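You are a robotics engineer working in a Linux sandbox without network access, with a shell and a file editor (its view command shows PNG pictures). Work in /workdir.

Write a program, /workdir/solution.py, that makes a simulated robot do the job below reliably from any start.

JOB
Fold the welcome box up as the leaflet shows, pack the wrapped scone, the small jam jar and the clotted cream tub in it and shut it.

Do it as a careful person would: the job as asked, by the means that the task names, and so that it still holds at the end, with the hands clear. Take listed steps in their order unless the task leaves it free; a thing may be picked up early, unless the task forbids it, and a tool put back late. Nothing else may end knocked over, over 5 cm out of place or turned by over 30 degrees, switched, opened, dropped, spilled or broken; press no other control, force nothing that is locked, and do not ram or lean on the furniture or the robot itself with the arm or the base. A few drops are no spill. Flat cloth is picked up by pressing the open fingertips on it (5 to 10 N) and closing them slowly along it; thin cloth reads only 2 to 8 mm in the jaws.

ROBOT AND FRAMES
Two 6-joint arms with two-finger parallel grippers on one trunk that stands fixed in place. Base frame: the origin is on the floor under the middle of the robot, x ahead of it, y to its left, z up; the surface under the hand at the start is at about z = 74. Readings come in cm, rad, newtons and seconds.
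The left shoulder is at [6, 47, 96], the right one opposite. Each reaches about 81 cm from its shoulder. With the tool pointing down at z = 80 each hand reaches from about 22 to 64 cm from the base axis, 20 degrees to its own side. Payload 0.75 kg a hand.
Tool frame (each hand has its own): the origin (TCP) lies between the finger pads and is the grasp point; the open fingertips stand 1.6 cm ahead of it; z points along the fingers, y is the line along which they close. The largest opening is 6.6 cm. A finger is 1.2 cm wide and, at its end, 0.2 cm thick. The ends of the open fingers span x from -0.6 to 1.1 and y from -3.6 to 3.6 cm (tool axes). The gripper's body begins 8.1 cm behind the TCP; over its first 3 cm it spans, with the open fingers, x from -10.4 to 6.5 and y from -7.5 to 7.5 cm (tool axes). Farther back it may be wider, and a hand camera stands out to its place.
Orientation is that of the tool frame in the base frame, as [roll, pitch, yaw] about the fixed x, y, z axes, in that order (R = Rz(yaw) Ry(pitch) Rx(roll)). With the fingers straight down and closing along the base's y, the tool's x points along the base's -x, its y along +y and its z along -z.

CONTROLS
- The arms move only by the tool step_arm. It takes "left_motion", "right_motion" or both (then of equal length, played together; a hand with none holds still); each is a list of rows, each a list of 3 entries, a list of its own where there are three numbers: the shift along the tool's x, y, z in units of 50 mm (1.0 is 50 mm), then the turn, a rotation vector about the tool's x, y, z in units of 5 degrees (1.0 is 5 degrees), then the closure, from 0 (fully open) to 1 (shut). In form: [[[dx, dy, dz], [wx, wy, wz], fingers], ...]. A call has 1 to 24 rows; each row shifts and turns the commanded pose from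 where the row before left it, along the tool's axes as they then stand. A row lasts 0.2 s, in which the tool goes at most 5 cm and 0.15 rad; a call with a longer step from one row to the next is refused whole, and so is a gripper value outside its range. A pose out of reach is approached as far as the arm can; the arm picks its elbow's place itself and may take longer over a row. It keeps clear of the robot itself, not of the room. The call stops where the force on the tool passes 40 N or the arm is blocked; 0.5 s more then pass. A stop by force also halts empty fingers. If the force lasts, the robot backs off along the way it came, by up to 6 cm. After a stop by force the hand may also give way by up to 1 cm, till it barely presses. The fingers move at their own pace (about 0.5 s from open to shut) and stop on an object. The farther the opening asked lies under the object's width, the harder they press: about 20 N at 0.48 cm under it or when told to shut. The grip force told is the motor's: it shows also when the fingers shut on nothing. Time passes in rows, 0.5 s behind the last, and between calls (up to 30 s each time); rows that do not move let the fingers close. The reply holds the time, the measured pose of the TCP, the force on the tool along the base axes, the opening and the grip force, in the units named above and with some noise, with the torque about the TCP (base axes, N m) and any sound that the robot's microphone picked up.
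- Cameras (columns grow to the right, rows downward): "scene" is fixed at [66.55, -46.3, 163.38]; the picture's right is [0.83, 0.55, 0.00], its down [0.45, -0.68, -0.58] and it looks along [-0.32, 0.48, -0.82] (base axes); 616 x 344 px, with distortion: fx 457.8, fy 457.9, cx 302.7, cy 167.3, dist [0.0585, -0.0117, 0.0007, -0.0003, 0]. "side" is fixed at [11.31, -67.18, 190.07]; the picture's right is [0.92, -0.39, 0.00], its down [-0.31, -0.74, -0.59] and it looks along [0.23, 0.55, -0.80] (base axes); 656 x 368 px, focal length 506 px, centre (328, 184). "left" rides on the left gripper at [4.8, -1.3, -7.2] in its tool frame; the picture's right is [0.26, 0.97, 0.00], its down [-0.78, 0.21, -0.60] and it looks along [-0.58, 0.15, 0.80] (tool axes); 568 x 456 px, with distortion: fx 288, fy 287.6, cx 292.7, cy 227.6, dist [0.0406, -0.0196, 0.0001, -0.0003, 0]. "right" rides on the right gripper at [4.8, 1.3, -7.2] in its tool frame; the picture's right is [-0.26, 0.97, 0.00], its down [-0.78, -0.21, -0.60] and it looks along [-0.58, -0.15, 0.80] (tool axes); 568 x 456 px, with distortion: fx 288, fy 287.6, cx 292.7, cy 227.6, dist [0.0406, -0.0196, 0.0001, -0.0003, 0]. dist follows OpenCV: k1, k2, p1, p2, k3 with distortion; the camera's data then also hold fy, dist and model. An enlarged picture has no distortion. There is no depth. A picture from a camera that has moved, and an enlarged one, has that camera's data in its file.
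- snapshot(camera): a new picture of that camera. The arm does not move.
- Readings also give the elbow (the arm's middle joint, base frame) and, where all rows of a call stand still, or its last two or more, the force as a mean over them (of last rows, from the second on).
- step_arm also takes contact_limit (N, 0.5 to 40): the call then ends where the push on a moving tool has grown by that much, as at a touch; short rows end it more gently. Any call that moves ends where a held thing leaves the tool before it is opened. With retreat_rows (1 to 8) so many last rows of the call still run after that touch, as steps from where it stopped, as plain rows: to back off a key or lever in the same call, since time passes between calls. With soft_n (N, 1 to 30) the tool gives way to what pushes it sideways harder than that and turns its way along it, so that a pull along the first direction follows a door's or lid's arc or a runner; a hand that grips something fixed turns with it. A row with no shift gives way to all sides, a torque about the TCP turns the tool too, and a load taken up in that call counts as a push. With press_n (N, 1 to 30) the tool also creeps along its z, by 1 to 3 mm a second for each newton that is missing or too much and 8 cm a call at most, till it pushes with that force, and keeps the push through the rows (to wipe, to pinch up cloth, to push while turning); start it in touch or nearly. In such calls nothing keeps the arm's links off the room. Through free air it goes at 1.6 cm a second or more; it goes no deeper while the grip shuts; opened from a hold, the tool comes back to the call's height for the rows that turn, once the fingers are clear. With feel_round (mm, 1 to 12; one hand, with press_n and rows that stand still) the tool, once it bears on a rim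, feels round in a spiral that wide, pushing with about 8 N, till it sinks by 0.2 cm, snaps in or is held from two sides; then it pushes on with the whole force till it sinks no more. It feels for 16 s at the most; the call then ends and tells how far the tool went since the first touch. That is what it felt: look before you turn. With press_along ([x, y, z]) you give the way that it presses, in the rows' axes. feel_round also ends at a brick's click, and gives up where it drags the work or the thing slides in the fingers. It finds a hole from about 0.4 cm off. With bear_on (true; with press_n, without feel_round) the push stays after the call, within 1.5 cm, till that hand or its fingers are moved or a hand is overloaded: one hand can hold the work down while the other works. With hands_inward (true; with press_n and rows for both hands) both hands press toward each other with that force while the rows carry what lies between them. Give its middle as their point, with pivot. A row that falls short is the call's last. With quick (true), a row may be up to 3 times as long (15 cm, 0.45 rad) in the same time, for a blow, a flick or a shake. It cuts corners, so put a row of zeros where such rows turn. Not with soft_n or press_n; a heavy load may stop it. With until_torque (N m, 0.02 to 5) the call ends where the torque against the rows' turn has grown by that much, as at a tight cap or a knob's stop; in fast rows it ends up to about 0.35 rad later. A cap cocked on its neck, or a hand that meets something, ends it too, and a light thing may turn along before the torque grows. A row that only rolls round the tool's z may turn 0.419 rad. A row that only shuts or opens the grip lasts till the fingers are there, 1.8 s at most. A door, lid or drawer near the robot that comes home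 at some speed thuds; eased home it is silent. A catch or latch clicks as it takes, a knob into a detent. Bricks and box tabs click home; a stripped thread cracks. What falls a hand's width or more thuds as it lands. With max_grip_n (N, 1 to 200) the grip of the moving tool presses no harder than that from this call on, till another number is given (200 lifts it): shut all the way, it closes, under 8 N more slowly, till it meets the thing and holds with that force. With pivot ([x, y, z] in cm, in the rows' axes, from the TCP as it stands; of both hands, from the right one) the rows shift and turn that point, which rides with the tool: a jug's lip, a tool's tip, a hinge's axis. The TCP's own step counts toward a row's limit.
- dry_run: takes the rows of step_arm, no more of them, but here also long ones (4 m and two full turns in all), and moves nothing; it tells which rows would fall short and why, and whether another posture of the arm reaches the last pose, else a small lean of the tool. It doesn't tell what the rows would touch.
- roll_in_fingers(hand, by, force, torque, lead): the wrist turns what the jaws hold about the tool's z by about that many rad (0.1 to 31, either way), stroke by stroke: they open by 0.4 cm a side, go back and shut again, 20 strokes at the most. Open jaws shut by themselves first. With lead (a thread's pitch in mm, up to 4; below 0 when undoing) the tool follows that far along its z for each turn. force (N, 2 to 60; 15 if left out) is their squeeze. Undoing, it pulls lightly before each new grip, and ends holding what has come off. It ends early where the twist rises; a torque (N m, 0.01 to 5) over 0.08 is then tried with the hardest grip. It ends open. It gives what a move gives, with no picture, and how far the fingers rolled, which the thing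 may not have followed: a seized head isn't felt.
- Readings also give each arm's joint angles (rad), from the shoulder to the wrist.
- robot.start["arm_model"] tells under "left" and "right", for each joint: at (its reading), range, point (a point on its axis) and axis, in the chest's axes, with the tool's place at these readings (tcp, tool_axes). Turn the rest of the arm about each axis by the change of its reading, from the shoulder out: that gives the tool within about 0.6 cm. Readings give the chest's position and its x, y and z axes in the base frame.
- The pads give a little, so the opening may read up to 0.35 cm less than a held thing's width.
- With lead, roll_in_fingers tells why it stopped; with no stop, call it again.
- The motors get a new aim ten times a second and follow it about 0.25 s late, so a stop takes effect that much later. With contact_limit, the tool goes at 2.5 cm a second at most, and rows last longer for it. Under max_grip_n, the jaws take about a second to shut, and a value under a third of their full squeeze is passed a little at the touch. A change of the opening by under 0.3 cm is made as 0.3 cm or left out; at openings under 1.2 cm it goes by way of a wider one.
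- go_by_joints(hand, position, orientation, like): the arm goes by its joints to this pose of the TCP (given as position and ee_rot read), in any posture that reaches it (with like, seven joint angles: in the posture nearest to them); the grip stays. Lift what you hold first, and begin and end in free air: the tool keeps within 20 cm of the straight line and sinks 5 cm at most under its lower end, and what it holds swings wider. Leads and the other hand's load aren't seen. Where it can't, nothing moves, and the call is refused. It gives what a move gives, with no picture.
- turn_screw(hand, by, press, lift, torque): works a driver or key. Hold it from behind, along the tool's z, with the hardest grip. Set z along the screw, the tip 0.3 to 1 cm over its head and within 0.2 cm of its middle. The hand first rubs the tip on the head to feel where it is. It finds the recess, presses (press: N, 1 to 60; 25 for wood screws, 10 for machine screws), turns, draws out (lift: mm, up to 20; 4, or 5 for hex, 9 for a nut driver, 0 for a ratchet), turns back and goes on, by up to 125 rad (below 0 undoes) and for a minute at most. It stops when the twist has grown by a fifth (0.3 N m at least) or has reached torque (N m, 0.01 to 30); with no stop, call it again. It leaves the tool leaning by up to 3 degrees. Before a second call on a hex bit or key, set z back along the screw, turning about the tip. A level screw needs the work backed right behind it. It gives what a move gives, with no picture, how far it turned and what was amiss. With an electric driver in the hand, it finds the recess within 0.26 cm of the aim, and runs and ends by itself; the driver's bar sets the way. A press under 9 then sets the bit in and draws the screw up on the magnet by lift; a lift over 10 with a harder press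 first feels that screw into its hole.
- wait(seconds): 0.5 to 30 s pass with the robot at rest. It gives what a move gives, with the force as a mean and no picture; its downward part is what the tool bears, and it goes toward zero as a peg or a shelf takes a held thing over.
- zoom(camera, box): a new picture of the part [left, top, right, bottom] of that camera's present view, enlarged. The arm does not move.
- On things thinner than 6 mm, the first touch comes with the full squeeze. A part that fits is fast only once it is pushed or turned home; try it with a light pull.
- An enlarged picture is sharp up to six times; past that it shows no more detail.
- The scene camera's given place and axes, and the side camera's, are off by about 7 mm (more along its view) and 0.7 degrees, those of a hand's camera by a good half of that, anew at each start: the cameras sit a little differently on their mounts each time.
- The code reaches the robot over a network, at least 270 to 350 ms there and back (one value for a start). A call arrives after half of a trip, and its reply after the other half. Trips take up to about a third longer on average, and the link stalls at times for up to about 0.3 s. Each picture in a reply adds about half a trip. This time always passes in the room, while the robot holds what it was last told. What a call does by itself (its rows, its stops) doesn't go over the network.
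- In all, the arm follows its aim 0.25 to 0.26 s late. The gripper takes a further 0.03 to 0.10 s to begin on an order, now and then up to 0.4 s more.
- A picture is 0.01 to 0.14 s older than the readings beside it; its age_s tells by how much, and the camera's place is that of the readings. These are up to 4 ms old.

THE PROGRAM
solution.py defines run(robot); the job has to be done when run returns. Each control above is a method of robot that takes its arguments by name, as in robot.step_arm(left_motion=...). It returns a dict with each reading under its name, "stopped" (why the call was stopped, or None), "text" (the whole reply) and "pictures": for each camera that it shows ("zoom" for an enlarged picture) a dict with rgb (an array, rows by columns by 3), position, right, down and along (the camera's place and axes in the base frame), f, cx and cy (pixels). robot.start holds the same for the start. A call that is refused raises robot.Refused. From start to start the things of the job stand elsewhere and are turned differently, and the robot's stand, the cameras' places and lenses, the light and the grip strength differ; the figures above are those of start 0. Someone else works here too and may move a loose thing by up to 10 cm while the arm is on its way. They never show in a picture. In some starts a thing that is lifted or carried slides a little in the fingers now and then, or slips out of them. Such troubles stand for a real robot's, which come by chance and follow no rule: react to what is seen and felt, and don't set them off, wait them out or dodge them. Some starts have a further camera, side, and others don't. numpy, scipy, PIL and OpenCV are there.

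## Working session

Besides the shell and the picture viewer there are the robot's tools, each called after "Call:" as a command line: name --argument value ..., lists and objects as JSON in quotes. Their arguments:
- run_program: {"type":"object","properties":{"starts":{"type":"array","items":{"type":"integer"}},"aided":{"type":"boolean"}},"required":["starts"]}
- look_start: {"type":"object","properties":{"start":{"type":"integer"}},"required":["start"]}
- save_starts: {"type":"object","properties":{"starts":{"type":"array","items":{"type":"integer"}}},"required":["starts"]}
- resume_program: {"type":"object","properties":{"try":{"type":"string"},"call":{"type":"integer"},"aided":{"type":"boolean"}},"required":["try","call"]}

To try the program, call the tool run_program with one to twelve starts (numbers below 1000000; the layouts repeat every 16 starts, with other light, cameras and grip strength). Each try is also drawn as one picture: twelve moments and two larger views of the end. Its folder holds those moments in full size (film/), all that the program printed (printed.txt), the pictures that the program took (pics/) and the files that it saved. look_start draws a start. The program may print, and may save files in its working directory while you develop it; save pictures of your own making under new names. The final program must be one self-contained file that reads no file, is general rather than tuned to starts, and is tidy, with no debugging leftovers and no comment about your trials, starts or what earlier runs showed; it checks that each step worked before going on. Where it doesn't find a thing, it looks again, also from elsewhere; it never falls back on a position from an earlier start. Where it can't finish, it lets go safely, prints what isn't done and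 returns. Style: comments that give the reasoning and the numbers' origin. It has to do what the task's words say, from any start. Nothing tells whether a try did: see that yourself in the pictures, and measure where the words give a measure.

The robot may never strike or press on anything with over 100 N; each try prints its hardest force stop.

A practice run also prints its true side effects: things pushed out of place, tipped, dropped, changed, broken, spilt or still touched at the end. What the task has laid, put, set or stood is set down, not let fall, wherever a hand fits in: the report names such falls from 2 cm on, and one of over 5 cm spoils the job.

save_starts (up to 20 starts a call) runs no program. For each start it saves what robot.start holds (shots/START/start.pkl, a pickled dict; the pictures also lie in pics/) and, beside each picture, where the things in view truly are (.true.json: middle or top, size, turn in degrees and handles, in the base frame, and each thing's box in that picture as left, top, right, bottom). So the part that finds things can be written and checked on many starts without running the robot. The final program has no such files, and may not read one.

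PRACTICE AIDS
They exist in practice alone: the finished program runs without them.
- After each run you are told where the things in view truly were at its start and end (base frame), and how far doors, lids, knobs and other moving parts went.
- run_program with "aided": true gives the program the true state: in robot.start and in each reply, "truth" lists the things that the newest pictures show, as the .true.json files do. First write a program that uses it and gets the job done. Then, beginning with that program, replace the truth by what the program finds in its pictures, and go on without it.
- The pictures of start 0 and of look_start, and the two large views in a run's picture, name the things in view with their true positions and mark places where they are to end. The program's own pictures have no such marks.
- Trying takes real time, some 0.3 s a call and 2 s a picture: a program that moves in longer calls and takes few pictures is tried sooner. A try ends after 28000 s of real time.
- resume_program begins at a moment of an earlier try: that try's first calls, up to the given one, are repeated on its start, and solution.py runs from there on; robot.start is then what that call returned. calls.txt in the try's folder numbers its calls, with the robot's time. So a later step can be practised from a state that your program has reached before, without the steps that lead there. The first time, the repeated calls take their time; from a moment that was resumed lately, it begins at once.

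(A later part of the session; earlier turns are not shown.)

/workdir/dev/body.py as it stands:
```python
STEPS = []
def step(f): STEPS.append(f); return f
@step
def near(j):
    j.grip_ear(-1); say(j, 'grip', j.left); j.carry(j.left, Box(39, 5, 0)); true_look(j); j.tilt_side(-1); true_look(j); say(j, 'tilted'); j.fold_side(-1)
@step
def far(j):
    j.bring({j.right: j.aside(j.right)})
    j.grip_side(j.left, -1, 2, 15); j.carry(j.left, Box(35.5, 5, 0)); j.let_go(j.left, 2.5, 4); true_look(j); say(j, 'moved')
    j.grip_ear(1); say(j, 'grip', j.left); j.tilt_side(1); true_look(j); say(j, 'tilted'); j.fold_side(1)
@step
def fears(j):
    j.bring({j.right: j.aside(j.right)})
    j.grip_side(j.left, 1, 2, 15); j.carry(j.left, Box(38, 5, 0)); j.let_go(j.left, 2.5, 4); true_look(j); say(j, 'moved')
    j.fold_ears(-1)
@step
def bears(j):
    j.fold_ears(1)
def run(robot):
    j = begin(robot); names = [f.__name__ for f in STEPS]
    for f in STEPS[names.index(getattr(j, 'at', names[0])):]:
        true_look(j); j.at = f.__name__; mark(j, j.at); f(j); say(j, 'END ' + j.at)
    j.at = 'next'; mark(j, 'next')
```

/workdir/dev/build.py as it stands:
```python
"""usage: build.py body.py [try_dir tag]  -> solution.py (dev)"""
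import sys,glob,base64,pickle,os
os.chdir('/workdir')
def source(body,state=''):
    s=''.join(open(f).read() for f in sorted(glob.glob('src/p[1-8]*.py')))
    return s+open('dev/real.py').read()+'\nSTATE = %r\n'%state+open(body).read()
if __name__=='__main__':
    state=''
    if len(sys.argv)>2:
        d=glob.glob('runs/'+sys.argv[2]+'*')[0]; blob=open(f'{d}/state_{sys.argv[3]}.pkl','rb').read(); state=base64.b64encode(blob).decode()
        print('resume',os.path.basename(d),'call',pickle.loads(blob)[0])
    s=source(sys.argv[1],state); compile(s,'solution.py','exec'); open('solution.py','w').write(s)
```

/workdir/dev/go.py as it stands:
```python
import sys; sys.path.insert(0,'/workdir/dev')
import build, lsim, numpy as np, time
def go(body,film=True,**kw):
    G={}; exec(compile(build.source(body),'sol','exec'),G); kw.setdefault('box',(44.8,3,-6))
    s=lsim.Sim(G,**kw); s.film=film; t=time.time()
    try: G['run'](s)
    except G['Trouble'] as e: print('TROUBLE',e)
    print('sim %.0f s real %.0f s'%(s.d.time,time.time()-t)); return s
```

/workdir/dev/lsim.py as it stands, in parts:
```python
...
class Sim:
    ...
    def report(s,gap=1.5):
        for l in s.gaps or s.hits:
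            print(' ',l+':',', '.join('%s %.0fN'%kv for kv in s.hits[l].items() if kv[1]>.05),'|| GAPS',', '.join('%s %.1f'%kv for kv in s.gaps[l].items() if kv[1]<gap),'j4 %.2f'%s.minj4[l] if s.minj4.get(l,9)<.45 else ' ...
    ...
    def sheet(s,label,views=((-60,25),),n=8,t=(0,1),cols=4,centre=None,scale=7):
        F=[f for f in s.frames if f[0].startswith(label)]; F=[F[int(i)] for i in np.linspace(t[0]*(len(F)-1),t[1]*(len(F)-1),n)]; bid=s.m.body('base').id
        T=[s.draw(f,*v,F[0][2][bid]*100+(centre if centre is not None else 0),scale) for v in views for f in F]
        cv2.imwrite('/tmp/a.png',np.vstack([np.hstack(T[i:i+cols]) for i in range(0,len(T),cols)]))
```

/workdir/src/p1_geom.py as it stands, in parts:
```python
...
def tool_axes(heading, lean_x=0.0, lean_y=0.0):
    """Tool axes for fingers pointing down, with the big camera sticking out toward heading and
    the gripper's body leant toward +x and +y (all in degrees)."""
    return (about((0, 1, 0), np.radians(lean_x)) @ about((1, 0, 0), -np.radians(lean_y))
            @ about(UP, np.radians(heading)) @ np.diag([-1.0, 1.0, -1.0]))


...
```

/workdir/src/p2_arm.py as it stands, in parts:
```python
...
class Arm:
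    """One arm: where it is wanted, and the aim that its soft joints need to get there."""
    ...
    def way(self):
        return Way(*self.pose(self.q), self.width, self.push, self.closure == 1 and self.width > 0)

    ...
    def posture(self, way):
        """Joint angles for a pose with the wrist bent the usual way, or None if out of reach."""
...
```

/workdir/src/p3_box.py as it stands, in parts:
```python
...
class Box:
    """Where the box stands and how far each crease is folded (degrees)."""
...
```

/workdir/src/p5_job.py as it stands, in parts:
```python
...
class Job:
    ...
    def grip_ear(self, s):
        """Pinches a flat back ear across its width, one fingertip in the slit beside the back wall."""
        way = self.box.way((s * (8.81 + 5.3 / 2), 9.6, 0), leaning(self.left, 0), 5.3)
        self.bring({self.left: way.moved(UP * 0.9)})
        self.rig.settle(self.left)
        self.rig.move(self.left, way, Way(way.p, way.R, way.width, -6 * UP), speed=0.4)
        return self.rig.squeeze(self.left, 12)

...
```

```bash
cd /workdir; cat > dev/env.py <<'E'
import sys; sys.path.insert(0,'/workdir/dev')
import build, pickle, numpy as np
exec(compile(build.source('/workdir/dev/body.py'),'sol','exec'),globals())
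np.set_printoptions(precision=2,suppress=True,linewidth=200)
st=pickle.load(open('/workdir/shots/5/start.pkl','rb')); L,R=Arm('left',st),Arm('right',st); W=Box(0,0,0)
E
python3 - <<'E'
exec(open('dev/env.py').read())
print(L.chain.limits.T)
for h in (90,-90):
  for ly in (0,-15):
    print(h,ly)
    for lx in (0,-20,-35,-50): print('  ',lx,L.posture(W.way((46,14.6,1),tool_axes(h,lx,ly),4.7)))
E
```

```text
[[-3.05 -1.82  0.03 -3.05 -1.83 -3.05]
 [ 3.05  1.22  3.11  3.05  2.2   3.05]]
90 0
   0 [0.68 0.81 1.32 0.   1.02 2.25]
   -20 [ 0.78  0.68  1.63 -0.42  0.62  2.67]
   -35 [ 0.86  0.67  1.79 -1.08  0.51 -2.93]
   -50 [ 0.94  0.72  1.88 -1.66  0.67 -2.31]
90 -15
   0 [ 0.76  0.95  1.06 -0.2   1.32  2.39]
   -20 [ 0.85  0.81  1.4  -0.53  0.98  2.78]
   -35 None
   -50 [ 1.01  0.82  1.65 -1.26  0.93 -2.64]
-90 0
   0 [ 0.69  0.82  1.29 -0.    1.03 -0.89]
   -20 [ 0.79  0.69  1.6  -0.42  0.64 -0.47]
   -35 [ 0.87  0.68  1.76 -1.06  0.53  0.19]
   -50 [ 0.95  0.73  1.86 -1.63  0.67  0.81]
-90 -15
   0 [ 0.76  0.96  1.03 -0.19  1.33 -0.74]
   -20 [ 0.86  0.82  1.37 -0.52  1.   -0.37]
   -35 [ 0.94  0.8   1.53 -0.88  0.89  0.05]
   -50 [ 1.01  0.84  1.62 -1.25  0.94  0.49]
```

```bash
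cd /workdir; sed -i 's/9.6, 0), leaning(self.left, 0), 5.3)/9.6, 0), tool_axes(-90 * s), 5.3)/' src/p5_job.py;  python3 -c "
import sys; sys.path.insert(0,'dev')
from go import *
s=go('dev/body.py'); s.report(); s.sheet('fears',views=((-60,35),(-90,80)),n=8,t=(.45,.95))" | cut -c1-600 | tail -n +7; python3 dev/build.py dev/body.py
```

```text
tilted  box(34.8 4.8 2.0 ) ns=77 nw=1 fs=21
swept tip[3.38, 2.43, 2.94] F[14, -4, 15] w6.65 box(34.5 4.9 3.0 ) ns=77 fs=128 ffe=-5 fbe=-5
END far  box(34.5 4.9 3.0 ) ns=77 fs=74
moved  box(37.7 5.2 -1.1 ) ns=77 fs=74
swept tip[-5.94, -5.04, 2.32] F[-14, -21, 10] w-0.19 box(37.7 5.2 -1.1 ) ns=80 nfe=138 fs=74
ear  box(37.7 5.2 -1.1 ) ns=77 nfe=78 fs=74
swept tip[6.16, -5.23, 2.72] F[-15, -22, 11] w-0.19 box(37.7 5.2 -1.1 ) ns=77 nfe=78 fs=76 ffe=136
ear  box(37.7 5.2 -1.1 ) ns=77 nfe=78 fs=73 ffe=77
END fears  box(37.7 5.2 -1.1 ) ns=77 nfe=78 fs=74 ffe=78
swept tip[-5.85, 5.08, 2.31] F[-14, 14, 10] w-0.16 box(37.7 5.2 -1.1 ) ns=81 nfe=78 nbe=137 fs=74 ffe=78
ear  box(37.7 5.2 -1.1 ) ns=77 nfe=78 nbe=78 fs=74 ffe=78
swept tip[6.08, 5.23, 2.68] F[3, 1, 10] w-0.16 box(37.7 5.2 -1.1 ) ns=77 nfe=78 nbe=78 fs=77 ffe=78 fbe=136
ear  box(37.7 5.2 -1.1 ) ns=77 nfe=78 nbe=78 fs=73 ffe=78 fbe=77
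END bears  box(37.7 5.2 -1.1 ) ns=77 nfe=78 nbe=78 fs=74 ffe=78 fbe=77
sim 135 s real 8 s
  near: back | left finger-1 12N, left finger-1 | table 17N, left finger1 | near back ear 7N, left finger-1 | near back ear 13N, left finger1 | table 6N, base | right finger1 5N, base | right finger-1 6N, left finger1 | near side 16N || GAPS  j4 0.39
  far: left finger1 | near side 10N, left finger-1 | near side 5N, back | left finger-1 12N, left finger-1 | table 8N, left finger1 | table 6N, far back ear | left finger1 7N, far back ear | left finger-1 14N, base | right finger1 7N, base | right finger-1 7N, base | left finger1 3N, far side | left finger-1 14N || GAPS  
  fears: far side | left finger1 6N, far side | left finger-1 12N, near front ear | right finger1 4N, base | left finger1 6N, base | left finger-1 6N, near front ear | right finger-1 2N, far front ear | right finger-1 3N, far front ear | right finger1 1N || GAPS  j4 0.31
  bears: left finger-1 | near back ear 2N, base | right finger1 6N, base | right finger-1 6N, left finger1 | near back ear 4N, far back ear | left finger1 2N, far back ear | left finger-1 3N || GAPS leaflet | left rail 0.1 j4 0.34
```

Call:
run_program --starts '[5]' --aided true

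```text
start 5: the program crashed; ended at 164 s after 67 calls; force stops 0; side effects: none; picture: runs/033_start5/film.png
truly, at the start (base frame, cm): welcome box middle [44.8, 3.0, 74.1], turned -6.0 degrees; wrapped scone middle [61.6, -16.2, 75.5], turned 135.0 degrees; welcome box inside top [44.8, 3.2, 74.3], turned -6.0 degrees; small jam jar middle [44.7, -21.6, 75.6], turned 63.0 degrees; clotted cream tub middle [38.3, -30.2, 75.3], turned -17.0 degrees; welcome box left side middle [33.6, 4.3, 74.1], turned to -0.0 degrees (shut 90.0, open 0.0); welcome box left back ear middle [34.8, 15.0, 74.1], turned to 0.0 degrees (shut 90.0, open 0.0); welcome box back wall middle [46.0, 13.8, 74.1], turned to -0.0 degrees (shut 90.0, open 0.0); welcome box left front ear middle [32.4, -6.4, 74.1], turned to -0.0 degrees (shut 90.0, open 0.0); welcome box front wall middle [43.6, -7.7, 74.1], turned to -0.0 degrees (shut 90.0, open 0.0); welcome box inner wall middle [43.0, -13.6, 74.1], turned to -0.0 degrees (shut 90.0, open 0.0); welcome box left lid wing middle [37.0, 25.5, 74.1], turned to 0.0 degrees (shut 90.0, open 0.0); welcome box wall top middle [43.3, -10.7, 74.1], turned to -0.0 degrees (shut 90.0, open 0.0); welcome box lid middle [47.2, 24.0, 74.1], turned to 0.0 degrees (shut 90.0, open 0.0); welcome box right side middle [56.1, 1.8, 74.1], turned to -0.0 degrees (shut 90.0, open 0.0); welcome box right back ear middle [57.2, 12.5, 74.1], turned to 0.0 degrees (shut 90.0, open 0.0)
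truly, at the end (base frame, cm): welcome box middle [34.3, 5.3, 74.2], turned 0.0 degrees; wrapped scone middle [61.6, -16.2, 75.5], turned 135.0 degrees; welcome box inside top [34.3, 5.5, 74.3], turned 0.0 degrees; small jam jar middle [44.7, -21.6, 75.6], turned 63.0 degrees; clotted cream tub middle [38.3, -30.2, 75.3], turned -17.0 degrees; welcome box left front ear middle [25.1, -5.5, 76.7], turned to -5.8 degrees (shut 90.0, open 0.0); welcome box back wall middle [34.2, 16.1, 74.2], turned to -0.0 degrees (shut 90.0, open 0.0); welcome box left side middle [25.4, 5.3, 76.8], turned to 83.0 degrees (shut 90.0, open 0.0); welcome box left back ear middle [25.0, 16.0, 76.7], turned to -5.7 degrees (shut 90.0, open 0.0); welcome box wall top middle [34.4, -8.5, 74.2], turned to -0.0 degrees (shut 90.0, open 0.0); welcome box front wall middle [34.4, -5.5, 74.2], turned to 0.0 degrees (shut 90.0, open 0.0); welcome box right side middle [45.6, 5.4, 74.2], turned to -0.0 degrees (shut 90.0, open 0.0); welcome box inner wall middle [34.5, -11.4, 74.2], turned to -0.0 degrees (shut 90.0, open 0.0); welcome box right back ear middle [45.6, 16.2, 74.2], turned to 0.0 degrees (shut 90.0, open 0.0); welcome box lid middle [34.2, 26.4, 74.2], turned to 0.0 degrees (shut 90.0, open 0.0); welcome box right front ear middle [45.7, -5.3, 74.2], turned to 0.3 degrees (shut 90.0, open 0.0)
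truly, parts that move: welcome box left side turns from 90 (shut) to 0 (open) degrees: -0 at the start, -1.2 to 142.9 on the way, 83 at the end; welcome box left back ear turns from 90 (shut) to 0 (open) degrees: 0 at the start, -18.3 to 0.5 on the way, -5.7 at the end; welcome box back wall turns from 90 (shut) to 0 (open) degrees: -0 at the start, -0.4 to 0.5 on the way, -0 at the end; welcome box left front ear turns from 90 (shut) to 0 (open) degrees: -0 at the start, -18.3 to 0.2 on the way, -5.8 at the end; welcome box front wall turns from 90 (shut) to 0 (open) degrees: -0 at the start, -0 to 0.4 on the way, 0 at the end; welcome box inner wall turns from 90 (shut) to 0 (open) degrees: -0 at the start, -0 to -0 on the way, -0 at the end; welcome box left lid wing turns from 90 (shut) to 0 (open) degrees: 0 at the start, 0 to 0 on the way, 0 at the end; welcome box wall top turns from 90 (shut) to 0 (open) degrees: -0 at the start, -0 to -0 on the way, -0 at the end
[near call 0 t=0]
grip tip[-11.37, 9.57, -0.06] F[-1, 1, 19] w4.70 box(44.5 3.1 -6.0 t0) 
tilted  box(39.4 5.0 0.3 t0) ns=23 fs=1
swept tip[-2.27, 2.51, 2.77] F[-11, 6, 9] w6.60 box(39.5 5.0 0.3 t0) ns=143 nfe=-18 nbe=-18 fs=1
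END near  box(39.5 5.0 0.2 t0) ns=83 nfe=-6 nbe=-6 fs=1
[far call 22 t=57]
moved  box(35.5 5.4 0.8 t0) ns=83 nfe=-6 nbe=-6 fs=1
grip tip[11.33, 9.89, 0.18] F[2, -1, 20] w4.92 box(35.6 5.3 0.8 t0) ns=83 nfe~-6 nbe=-6 fs=1
tilted  box(35.2 5.3 1.7 t0) ns=83 nfe~-6 nbe=-6
swept tip[1.05, 2.7, 1.42] F[-1, 1, 3] w6.40 box(35.2 5.3 1.9 t0) ns=83 nfe=-6 nbe=-6
END far  box(35.2 5.3 1.9 t0) ns=83 nfe=-6 nbe=-6
[fears call 54 t=140]
moved  box(34.3 5.3 0.2 t0) ns=83 nfe~-6 nbe~-6
Traceback (most recent call last):
  File "solution.py", line 688, in run
    true_look(j); j.at = f.__name__; mark(j, j.at); f(j); say(j, 'END ' + j.at)
                                                    ~^^^
  File "solution.py", line 681, in fears
    j.fold_ears(-1)
    ~~~~~~~~~~~^^^^
  File "solution.py", line 548, in fold_ears
    self.bring({arm: ways[0]} | ({holder: self.holding(at, axes, 2)} if s < 0 else {}))
    ~~~~~~~~~~^^^^^^^^^^^^^^^^^^^^^^^^^^^^^^^^^^^^^^^^^^^^^^^^^^^^^^^^^^^^^^^^^^^^^^^^^
  File "solution.py", line 438, in bring
    self.rig.play({arm: arm.line([way]) for arm, way in goals.items()})
    ~~~~~~~~~~~~~^^^^^^^^^^^^^^^^^^^^^^^^^^^^^^^^^^^^^^^^^^^^^^^^^^^^^^
  File "solution.py", line 281, in play
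    raise Stopped(f"{short[0]}: {reply[short[0]]}")
<run_path>.Stopped: right hand out of reach, approached as far as the arm can: row 3 (row 3: the arm would meet the robot's body; short by 1.7 cm and 0.0 rad)
```

```bash
cd /workdir && ls -la . src dev && cat src/p1_geom.py src/p2_arm.py
```

```text
.:
total 76
drwxr-xr-x  9 agent agent  4096 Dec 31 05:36 .
drwxr-xr-x 22 root  root   4096 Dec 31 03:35 ..
drwxr-xr-x  2 agent agent  4096 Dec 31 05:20 __pycache__
drwxr-xr-x  2 agent agent  4096 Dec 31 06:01 dev
drwxr-xr-x  2 agent agent  4096 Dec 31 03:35 pics
drwxr-xr-x 37 agent agent  4096 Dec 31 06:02 runs
drwxr-xr-x 18 agent agent  4096 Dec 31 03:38 shots
-rw-r--r--  1 agent agent 31059 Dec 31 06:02 solution.py
drwxr-xr-x  2 agent agent  4096 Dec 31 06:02 src
drwxr-xr-x  3 agent agent  4096 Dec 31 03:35 start0

dev:
total 3796
drwxr-xr-x 2 agent agent    4096 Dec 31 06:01 .
drwxr-xr-x 9 agent agent    4096 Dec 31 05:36 ..
-rw-r--r-- 1 agent agent    4065 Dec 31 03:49 an_calib.py
-rw-r--r-- 1 agent agent    2065 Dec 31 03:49 an_calib2.py
-rw-r--r-- 1 agent agent    2067 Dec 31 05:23 an_fric.py
-rw-r--r-- 1 agent agent     889 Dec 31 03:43 an_joint.py
-rw-r--r-- 1 agent agent    1914 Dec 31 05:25 an_lay.py
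-rw-r--r-- 1 agent agent    1637 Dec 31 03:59 an_margin.py
-rw-r--r-- 1 agent agent    1616 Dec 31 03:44 an_out.py
-rw-r--r-- 1 agent agent     722 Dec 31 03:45 an_outline.py
-rw-r--r-- 1 agent agent    2083 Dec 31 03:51 an_tips.py
-rw-r--r-- 1 agent agent    1803 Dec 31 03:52 an_tips2.py
-rw-r--r-- 1 agent agent    1099 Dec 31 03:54 an_top.py
-rw-r--r-- 1 agent agent    2745 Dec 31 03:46 arm0.py
-rw-r--r-- 1 agent agent    5611 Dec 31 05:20 arm1.py
-rw-r--r-- 1 agent agent 3761378 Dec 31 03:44 blank_mosaic.npy
-rw-r--r-- 1 agent agent    1013 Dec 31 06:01 body.py
-rw-r--r-- 1 agent agent     679 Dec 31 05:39 build.py
-rw-r--r-- 1 agent agent    1249 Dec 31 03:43 cam.py
-rw-r--r-- 1 agent agent     322 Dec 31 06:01 env.py
-rw-r--r-- 1 agent agent     398 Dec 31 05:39 go.py
-rw-r--r-- 1 agent agent    1949 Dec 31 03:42 kin.py
-rw-r--r-- 1 agent agent   14427 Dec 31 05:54 lsim.py
-rwxr-xr-x 1 agent agent     158 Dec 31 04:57 mk.sh
-rw-r--r-- 1 agent agent     849 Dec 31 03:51 mont.py
-rw-r--r-- 1 agent agent    5171 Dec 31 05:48 real.py

src:
total 36
drwxr-xr-x 2 agent agent  4096 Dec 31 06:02 .
drwxr-xr-x 9 agent agent  4096 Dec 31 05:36 ..
-rw-r--r-- 1 agent agent  3493 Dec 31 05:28 p1_geom.py
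-rw-r--r-- 1 agent agent 10076 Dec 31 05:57 p2_arm.py
-rw-r--r-- 1 agent agent  3868 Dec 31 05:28 p3_box.py
-rw-r--r-- 1 agent agent  7426 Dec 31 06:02 p5_job.py
import cv2
import numpy as np
from scipy import ndimage
from scipy.optimize import least_squares
from scipy.spatial.transform import Rotation

TABLE = 74.0
UP = np.array([0.0, 0.0, 1.0])


class Trouble(Exception):
    """A step did not work, and trying it again did not help."""


# ---------------------------------------------------------------- geometry

def unit(v):
    v = np.asarray(v, float)
    return v / np.linalg.norm(v)


def cross(a, b):
    return np.array([a[1] * b[2] - a[2] * b[1], a[2] * b[0] - a[0] * b[2], a[0] * b[1] - a[1] * b[0]])


def about(axis, angle):
    """The rotation by angle (rad) about a unit axis."""
    x, y, z = axis
    c, s = np.cos(angle), np.sin(angle)
    k = 1 - c
    return np.array([[c + k * x * x, k * x * y - s * z, k * x * z + s * y],
                     [k * x * y + s * z, c + k * y * y, k * y * z - s * x],
                     [k * x * z - s * y, k * y * z + s * x, c + k * z * z]])


def from_vector(w):
    angle = np.linalg.norm(w)
    return about(np.asarray(w) / angle, angle) if angle > 1e-12 else np.eye(3)


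def to_vector(R):
    return Rotation.from_matrix(R).as_rotvec()


def nearest_rotation(M):
    u, _, vt = np.linalg.svd(np.asarray(M, float))
    return u @ vt


def sind(a):
    return np.sin(np.radians(a))


def cosd(a):
    return np.cos(np.radians(a))


def tool_axes(heading, lean_x=0.0, lean_y=0.0):
    """Tool axes for fingers pointing down, with the big camera sticking out toward heading and
    the gripper's body leant toward +x and +y (all in degrees)."""
    return (about((0, 1, 0), np.radians(lean_x)) @ about((1, 0, 0), -np.radians(lean_y))
            @ about(UP, np.radians(heading)) @ np.diag([-1.0, 1.0, -1.0]))


class Chain:
    """One arm's kinematics. The third of the seven joints told is a dummy that never turns."""

    USED = [0, 1, 3, 4, 5, 6]

    def __init__(self, model, chest):
        self.q0 = np.array(model["at"])[self.USED]
        self.limits = np.array(model["range"])[self.USED]
        self.points = np.array(model["point"])[self.USED] + chest
        self.axes = np.array([unit(model["axis"][j]) for j in self.USED])
        self.p0 = np.array(model["tcp"]) + chest
        self.R0 = nearest_rotation(np.array(model["tool_axes"]).T)

    def links(self, q):
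        """The tool's place and axes, and each joint's point and axis."""
        R, t = np.eye(3), np.zeros(3)
        points, axes = np.empty((6, 3)), np.empty((6, 3))
        for j in range(6):
            points[j], axes[j] = R @ self.points[j] + t, R @ self.axes[j]
            R = R @ about(self.axes[j], q[j] - self.q0[j])
            t = points[j] - R @ self.points[j]
        return R @ self.p0 + t, R @ self.R0, points, axes

    def pose(self, q):
        return self.links(q)[:2]

    def solve(self, p, R, q):
        """Damped Newton steps from q; gives the joint angles and what is left of the error (cm)."""
        q = np.array(q, float)
        for _ in range(60):
            at, axes_at, points, axes = self.links(q)
            # A radian counts as 20 cm, the length of the hand.
            error = np.r_[p - at, 20 * to_vector(R @ axes_at.T)]
            if np.linalg.norm(error) < 2e-3:
                break
            J = np.vstack([np.cross(axes, at - points).T, 20 * axes.T])
            step = np.linalg.solve(J.T @ J + 0.2 * np.eye(6), J.T @ error)
            q = np.clip(q + step * min(1, 0.4 / (np.abs(step).max() + 1e-9)), *self.limits.T)
        return q, np.linalg.norm(error)


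# ---------------------------------------------------------------- arms

OPEN = 6.6
# The middle of the fingers' ends in the tool frame, and a fingertip's thickness.
TIP = np.array([0.3, 0.0, 1.65])
TIP_THICK = 0.18
# The joints' stiffness (N cm / rad), and the lag (rad) by which they trail their aim against friction.
STIFFNESS = np.array([15000.0, 20000.0, 35000.0, 4500.0, 12000.0, 1500.0])
FRICTION = np.array([0.0025, 0.017, 0.0077, 0.0025, 0.0033, 0.0025])


class Way:
    """A waypoint: the tool's pose, the opening (cm) and the force (N) to push with."""

    def __init__(self, p, R, width, push=(0, 0, 0), shut=False):
        self.p, self.R, self.width, self.shut = np.array(p, float), R, width, shut
        self.push = np.array(push, float)

    def moved(self, by):
        return Way(self.p + by, self.R, self.width, shut=self.shut)

    def back(self, by):
        return self.moved(-by * self.R[:, 2])


class Arm:
    """One arm: where it is wanted, and the aim that its soft joints need to get there."""

    def __init__(self, name, start):
        self.name = name
        self.side = 1 if name == "left" else -1
        self.chain = Chain(start["arm_model"][name], np.round(start["chest position"]))
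        self.zero = np.zeros(6)           # true joint angles less their readings
        self.q = self.chain.q0.copy()     # the readings wanted
        self.read = self.q.copy()
        self.width, self.closure, self.push = OPEN, 0.0, np.zeros(3)
        # At the start the robot aims straight down, and the hand hangs about 0.5 cm under that aim.
        self.aim = (self.chain.p0 + 0.5 * UP, tool_axes(0))
        self.loaded = self.q.copy()
        self.sense = np.zeros(6)          # the way each joint last went, -1 to 1
        self.trim = np.zeros((2, 6))      # learnt corrections, for going down and for going up
        self.command = self.q.copy()      # the joint angles aimed at
        self.checks = 1                   # how often the robot's own aim was checked against the readings

    def pose(self, q=None):
        return self.chain.pose((self.read if q is None else q) + self.zero)

    def tip(self):
        p, R = self.pose()
        return p + R @ TIP

    def way(self):
        return Way(*self.pose(self.q), self.width, self.push, self.closure == 1 and self.width > 0)

    def solve(self, way, q):
        q, error = self.chain.solve(way.p, way.R, q + self.zero)
        return q - self.zero, error

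    def posture(self, way):
        """Joint angles for a pose with the wrist bent the usual way, or None if out of reach."""
        to = way.p - 20 * way.R[:, 2] - self.chain.points[1]
        waist = np.arctan2(-self.side * to[1], to[0])
        for roll in (0.0, 2.0, -2.0):
            seed = np.array([waist * np.sign(self.chain.q0[0]), 0.5, 1.2, 0.0, 1.3, roll])
            q, error = self.solve(way, seed)
            if error < 0.05 and q[4] > 0:
                return q
        return None

    def row(self, q, closure, push):
        """The step_arm row that brings the joints to q while the fingertips push with that force."""
        p, R, points, axes = self.chain.links(q)
        loaded = q + np.cross(axes, p + R @ TIP - points) @ push / STIFFNESS
        self.sense = np.clip(self.sense + (loaded - self.loaded) / 0.0005, -1, 1)
        # The motors make up for most of the arm's weight. What is left bends each joint in
        # proportion to the weight's lever (cm), which also adds to the shoulder's friction.
        hand = p - 14 * R[:, 2]
        lever = [cross(at - points[j], UP) @ axes[j]
                 for j, at in ((1, hand), (1, points[2]), (2, hand), (5, hand - 9 * R[:, 0]))]
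        sag = 1e-3 * np.array([0, 0.24 * lever[0] + 0.2 * lever[1], 0.12 * lever[2], 0, 0, 0.4 * lever[3]])
        friction = FRICTION + np.array([0, 3e-4 * (abs(lever[0]) - 40), 0, 0, 0, 0])
        trim = np.where(self.sense > 0, self.trim[1], self.trim[0])
        self.command = loaded + sag + self.sense * friction + trim
        p, R = self.chain.pose(self.command)
        p0, R0 = self.aim
        shift, turn = R0.T @ (p - p0), to_vector(R0.T @ R)
        shift *= min(1, 4.95 / (np.linalg.norm(shift) + 1e-9))
        turn *= min(1, 0.148 / (np.linalg.norm(turn) + 1e-9))
        self.aim = (p0 + R0 @ shift, R0 @ from_vector(turn))
        self.q, self.loaded, self.closure, self.push = q, loaded, closure, push
        return [(shift / 5).tolist(), np.degrees(turn / 5).tolist(), float(np.clip(closure, 0, 1))]

    def line(self, ways, speed=3.5):
        """Steps (q, closure, push) along straight lines through the waypoints; speed in cm a row."""
        steps, q, last, closure = [], self.q, self.way(), self.closure
        for way in ways:
            turn = to_vector(last.R.T @ way.R)
            goal = 1.0 if way.shut else 1 - way.width / OPEN
            count = int(np.ceil(max(np.linalg.norm(way.p - last.p) / speed,
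                                    np.linalg.norm(turn) / min(0.12, 0.04 + 0.05 * speed),
                                    np.linalg.norm(way.push - last.push) / 4, abs(goal - closure) / 0.35, 1e-3)))
            for f in np.arange(1, count + 1) / count:
                q, error = self.solve(Way(last.p + f * (way.p - last.p), last.R @ from_vector(f * turn), 0), q)
                if error > 0.15:
                    raise Trouble(f"the {self.name} hand cannot reach {np.round(way.p).tolist()}")
                steps.append((q, closure + f * (goal - closure), last.push + f * (way.push - last.push)))
            last, closure = way, goal
        self.width = last.width
        return steps

    def swing(self, way):
        """Steps to a waypoint with all joints turning evenly, for long moves through free air."""
        q = self.posture(way)
        if q is None:
            raise Trouble(f"the {self.name} hand cannot reach {np.round(way.p).tolist()}")
        poses = [self.chain.pose(self.q + f * (q - self.q)) for f in np.linspace(0, 1, 9)]
        count = int(np.ceil(8 * max(max(np.linalg.norm(b[0] - a[0]) / 4.0,
                                        np.linalg.norm(to_vector(a[1].T @ b[1])) / 0.135)
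                                    for a, b in zip(poses, poses[1:])) + 1e-3))
        goal = 1.0 if way.shut else 1 - way.width / OPEN
        self.width = way.width
        return [(self.q + f * (q - self.q), self.closure + f * (goal - self.closure), np.zeros(3))
                for f in np.arange(1, count + 1) / count]


class Stopped(Exception):
    """The robot ended a move early."""


class Rig:
    """Both arms."""

    def __init__(self, robot):
        self.robot, self.reply = robot, robot.start
        self.left, self.right = Arm("left", robot.start), Arm("right", robot.start)
        self.arms = (self.left, self.right)

    def took(self, reply):
        self.reply = reply
        for arm in self.arms:
            arm.read = np.array(reply[arm.name + "_joint angles"])[Chain.USED]
        return reply

    def opening(self, arm):
        return self.reply[arm.name + "_width"]

    def force(self, arm):
        return np.array(self.reply[arm.name + "_wrist_force"])

    def measured(self, arm):
        """The tool's pose as the robot reads it."""
        return (np.array(self.reply[arm.name + "_position"]),
                Rotation.from_euler("xyz", self.reply[arm.name + "_ee_rot"]).as_matrix())

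    def restart(self, arm):
        """After a move that ended early, the robot aims at about where the hand is."""
        arm.aim, arm.q, arm.loaded = self.measured(arm), arm.read.copy(), arm.read.copy()
        arm.push, arm.sense, arm.checks = np.zeros(3), np.zeros(6), 0

    def play(self, paths, **options):
        """Plays {arm: steps} together; the shorter path waits at its end."""
        count = max(map(len, paths.values()))
        for first in range(0, count, 24):
            rows = {arm.name + "_motion": [arm.row(*steps[min(k, len(steps) - 1)])
                                           for k in range(first, min(count, first + 24))]
                    for arm, steps in paths.items()}
            reply = self.took(self.robot.step_arm(**rows, **options))
            short = [key for key in reply if "out of reach" in key]
            if reply["stopped"]:
                for arm in self.arms:
                    self.restart(arm)
                raise Stopped(reply["stopped"])
            if short:
                for arm in paths:
                    self.restart(arm)
                raise Stopped(f"{short[0]}: {reply[short[0]]}")

    def move(self, arm, *ways, speed=3.5, **options):
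        self.play({arm: arm.line(ways, speed)}, **options)

    def swing(self, goals):
        for arm in goals:
            arm.trim[:] = 0
        self.play({arm: arm.swing(way) for arm, way in goals.items()})
        for arm in goals:
            # Rows only tell changes. In free air, the readings show what the robot aims at.
            arm.checks = min(arm.checks + 1, 4)
            (p0, R0), (p, R) = arm.aim, arm.chain.pose(arm.command + arm.read - arm.q)
            arm.aim = (p0 + (p - p0) / arm.checks, R0 @ from_vector(to_vector(R0.T @ R) / arm.checks))

    def rest(self, seconds):
        self.took(self.robot.wait(seconds=seconds))

    def settle(self, arm, tolerance=0.06):
        """In free air: corrects the aim of each joint till the readings are as wanted."""
        for _ in range(4):
            if np.linalg.norm(arm.pose(arm.q)[0] - arm.pose()[0]) < tolerance:
                return
            error = arm.q - arm.read
            error[np.abs(error) < 0.0008] = 0
            arm.trim[(arm.sense > 0).astype(int), np.arange(6)] += np.clip(error, -0.008, 0.008)
            arm.sense = np.where(error != 0, np.sign(error), arm.sense)
            self.play({arm: [(arm.q, arm.closure, arm.push)]})

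    def squeeze(self, arm, newtons):
        """Shuts the fingers on something with this force and gives their opening."""
        self.play({arm: [(arm.q, 1.0, arm.push)] * 6}, max_grip_n=newtons)
        arm.width = self.opening(arm)
        return arm.width
```

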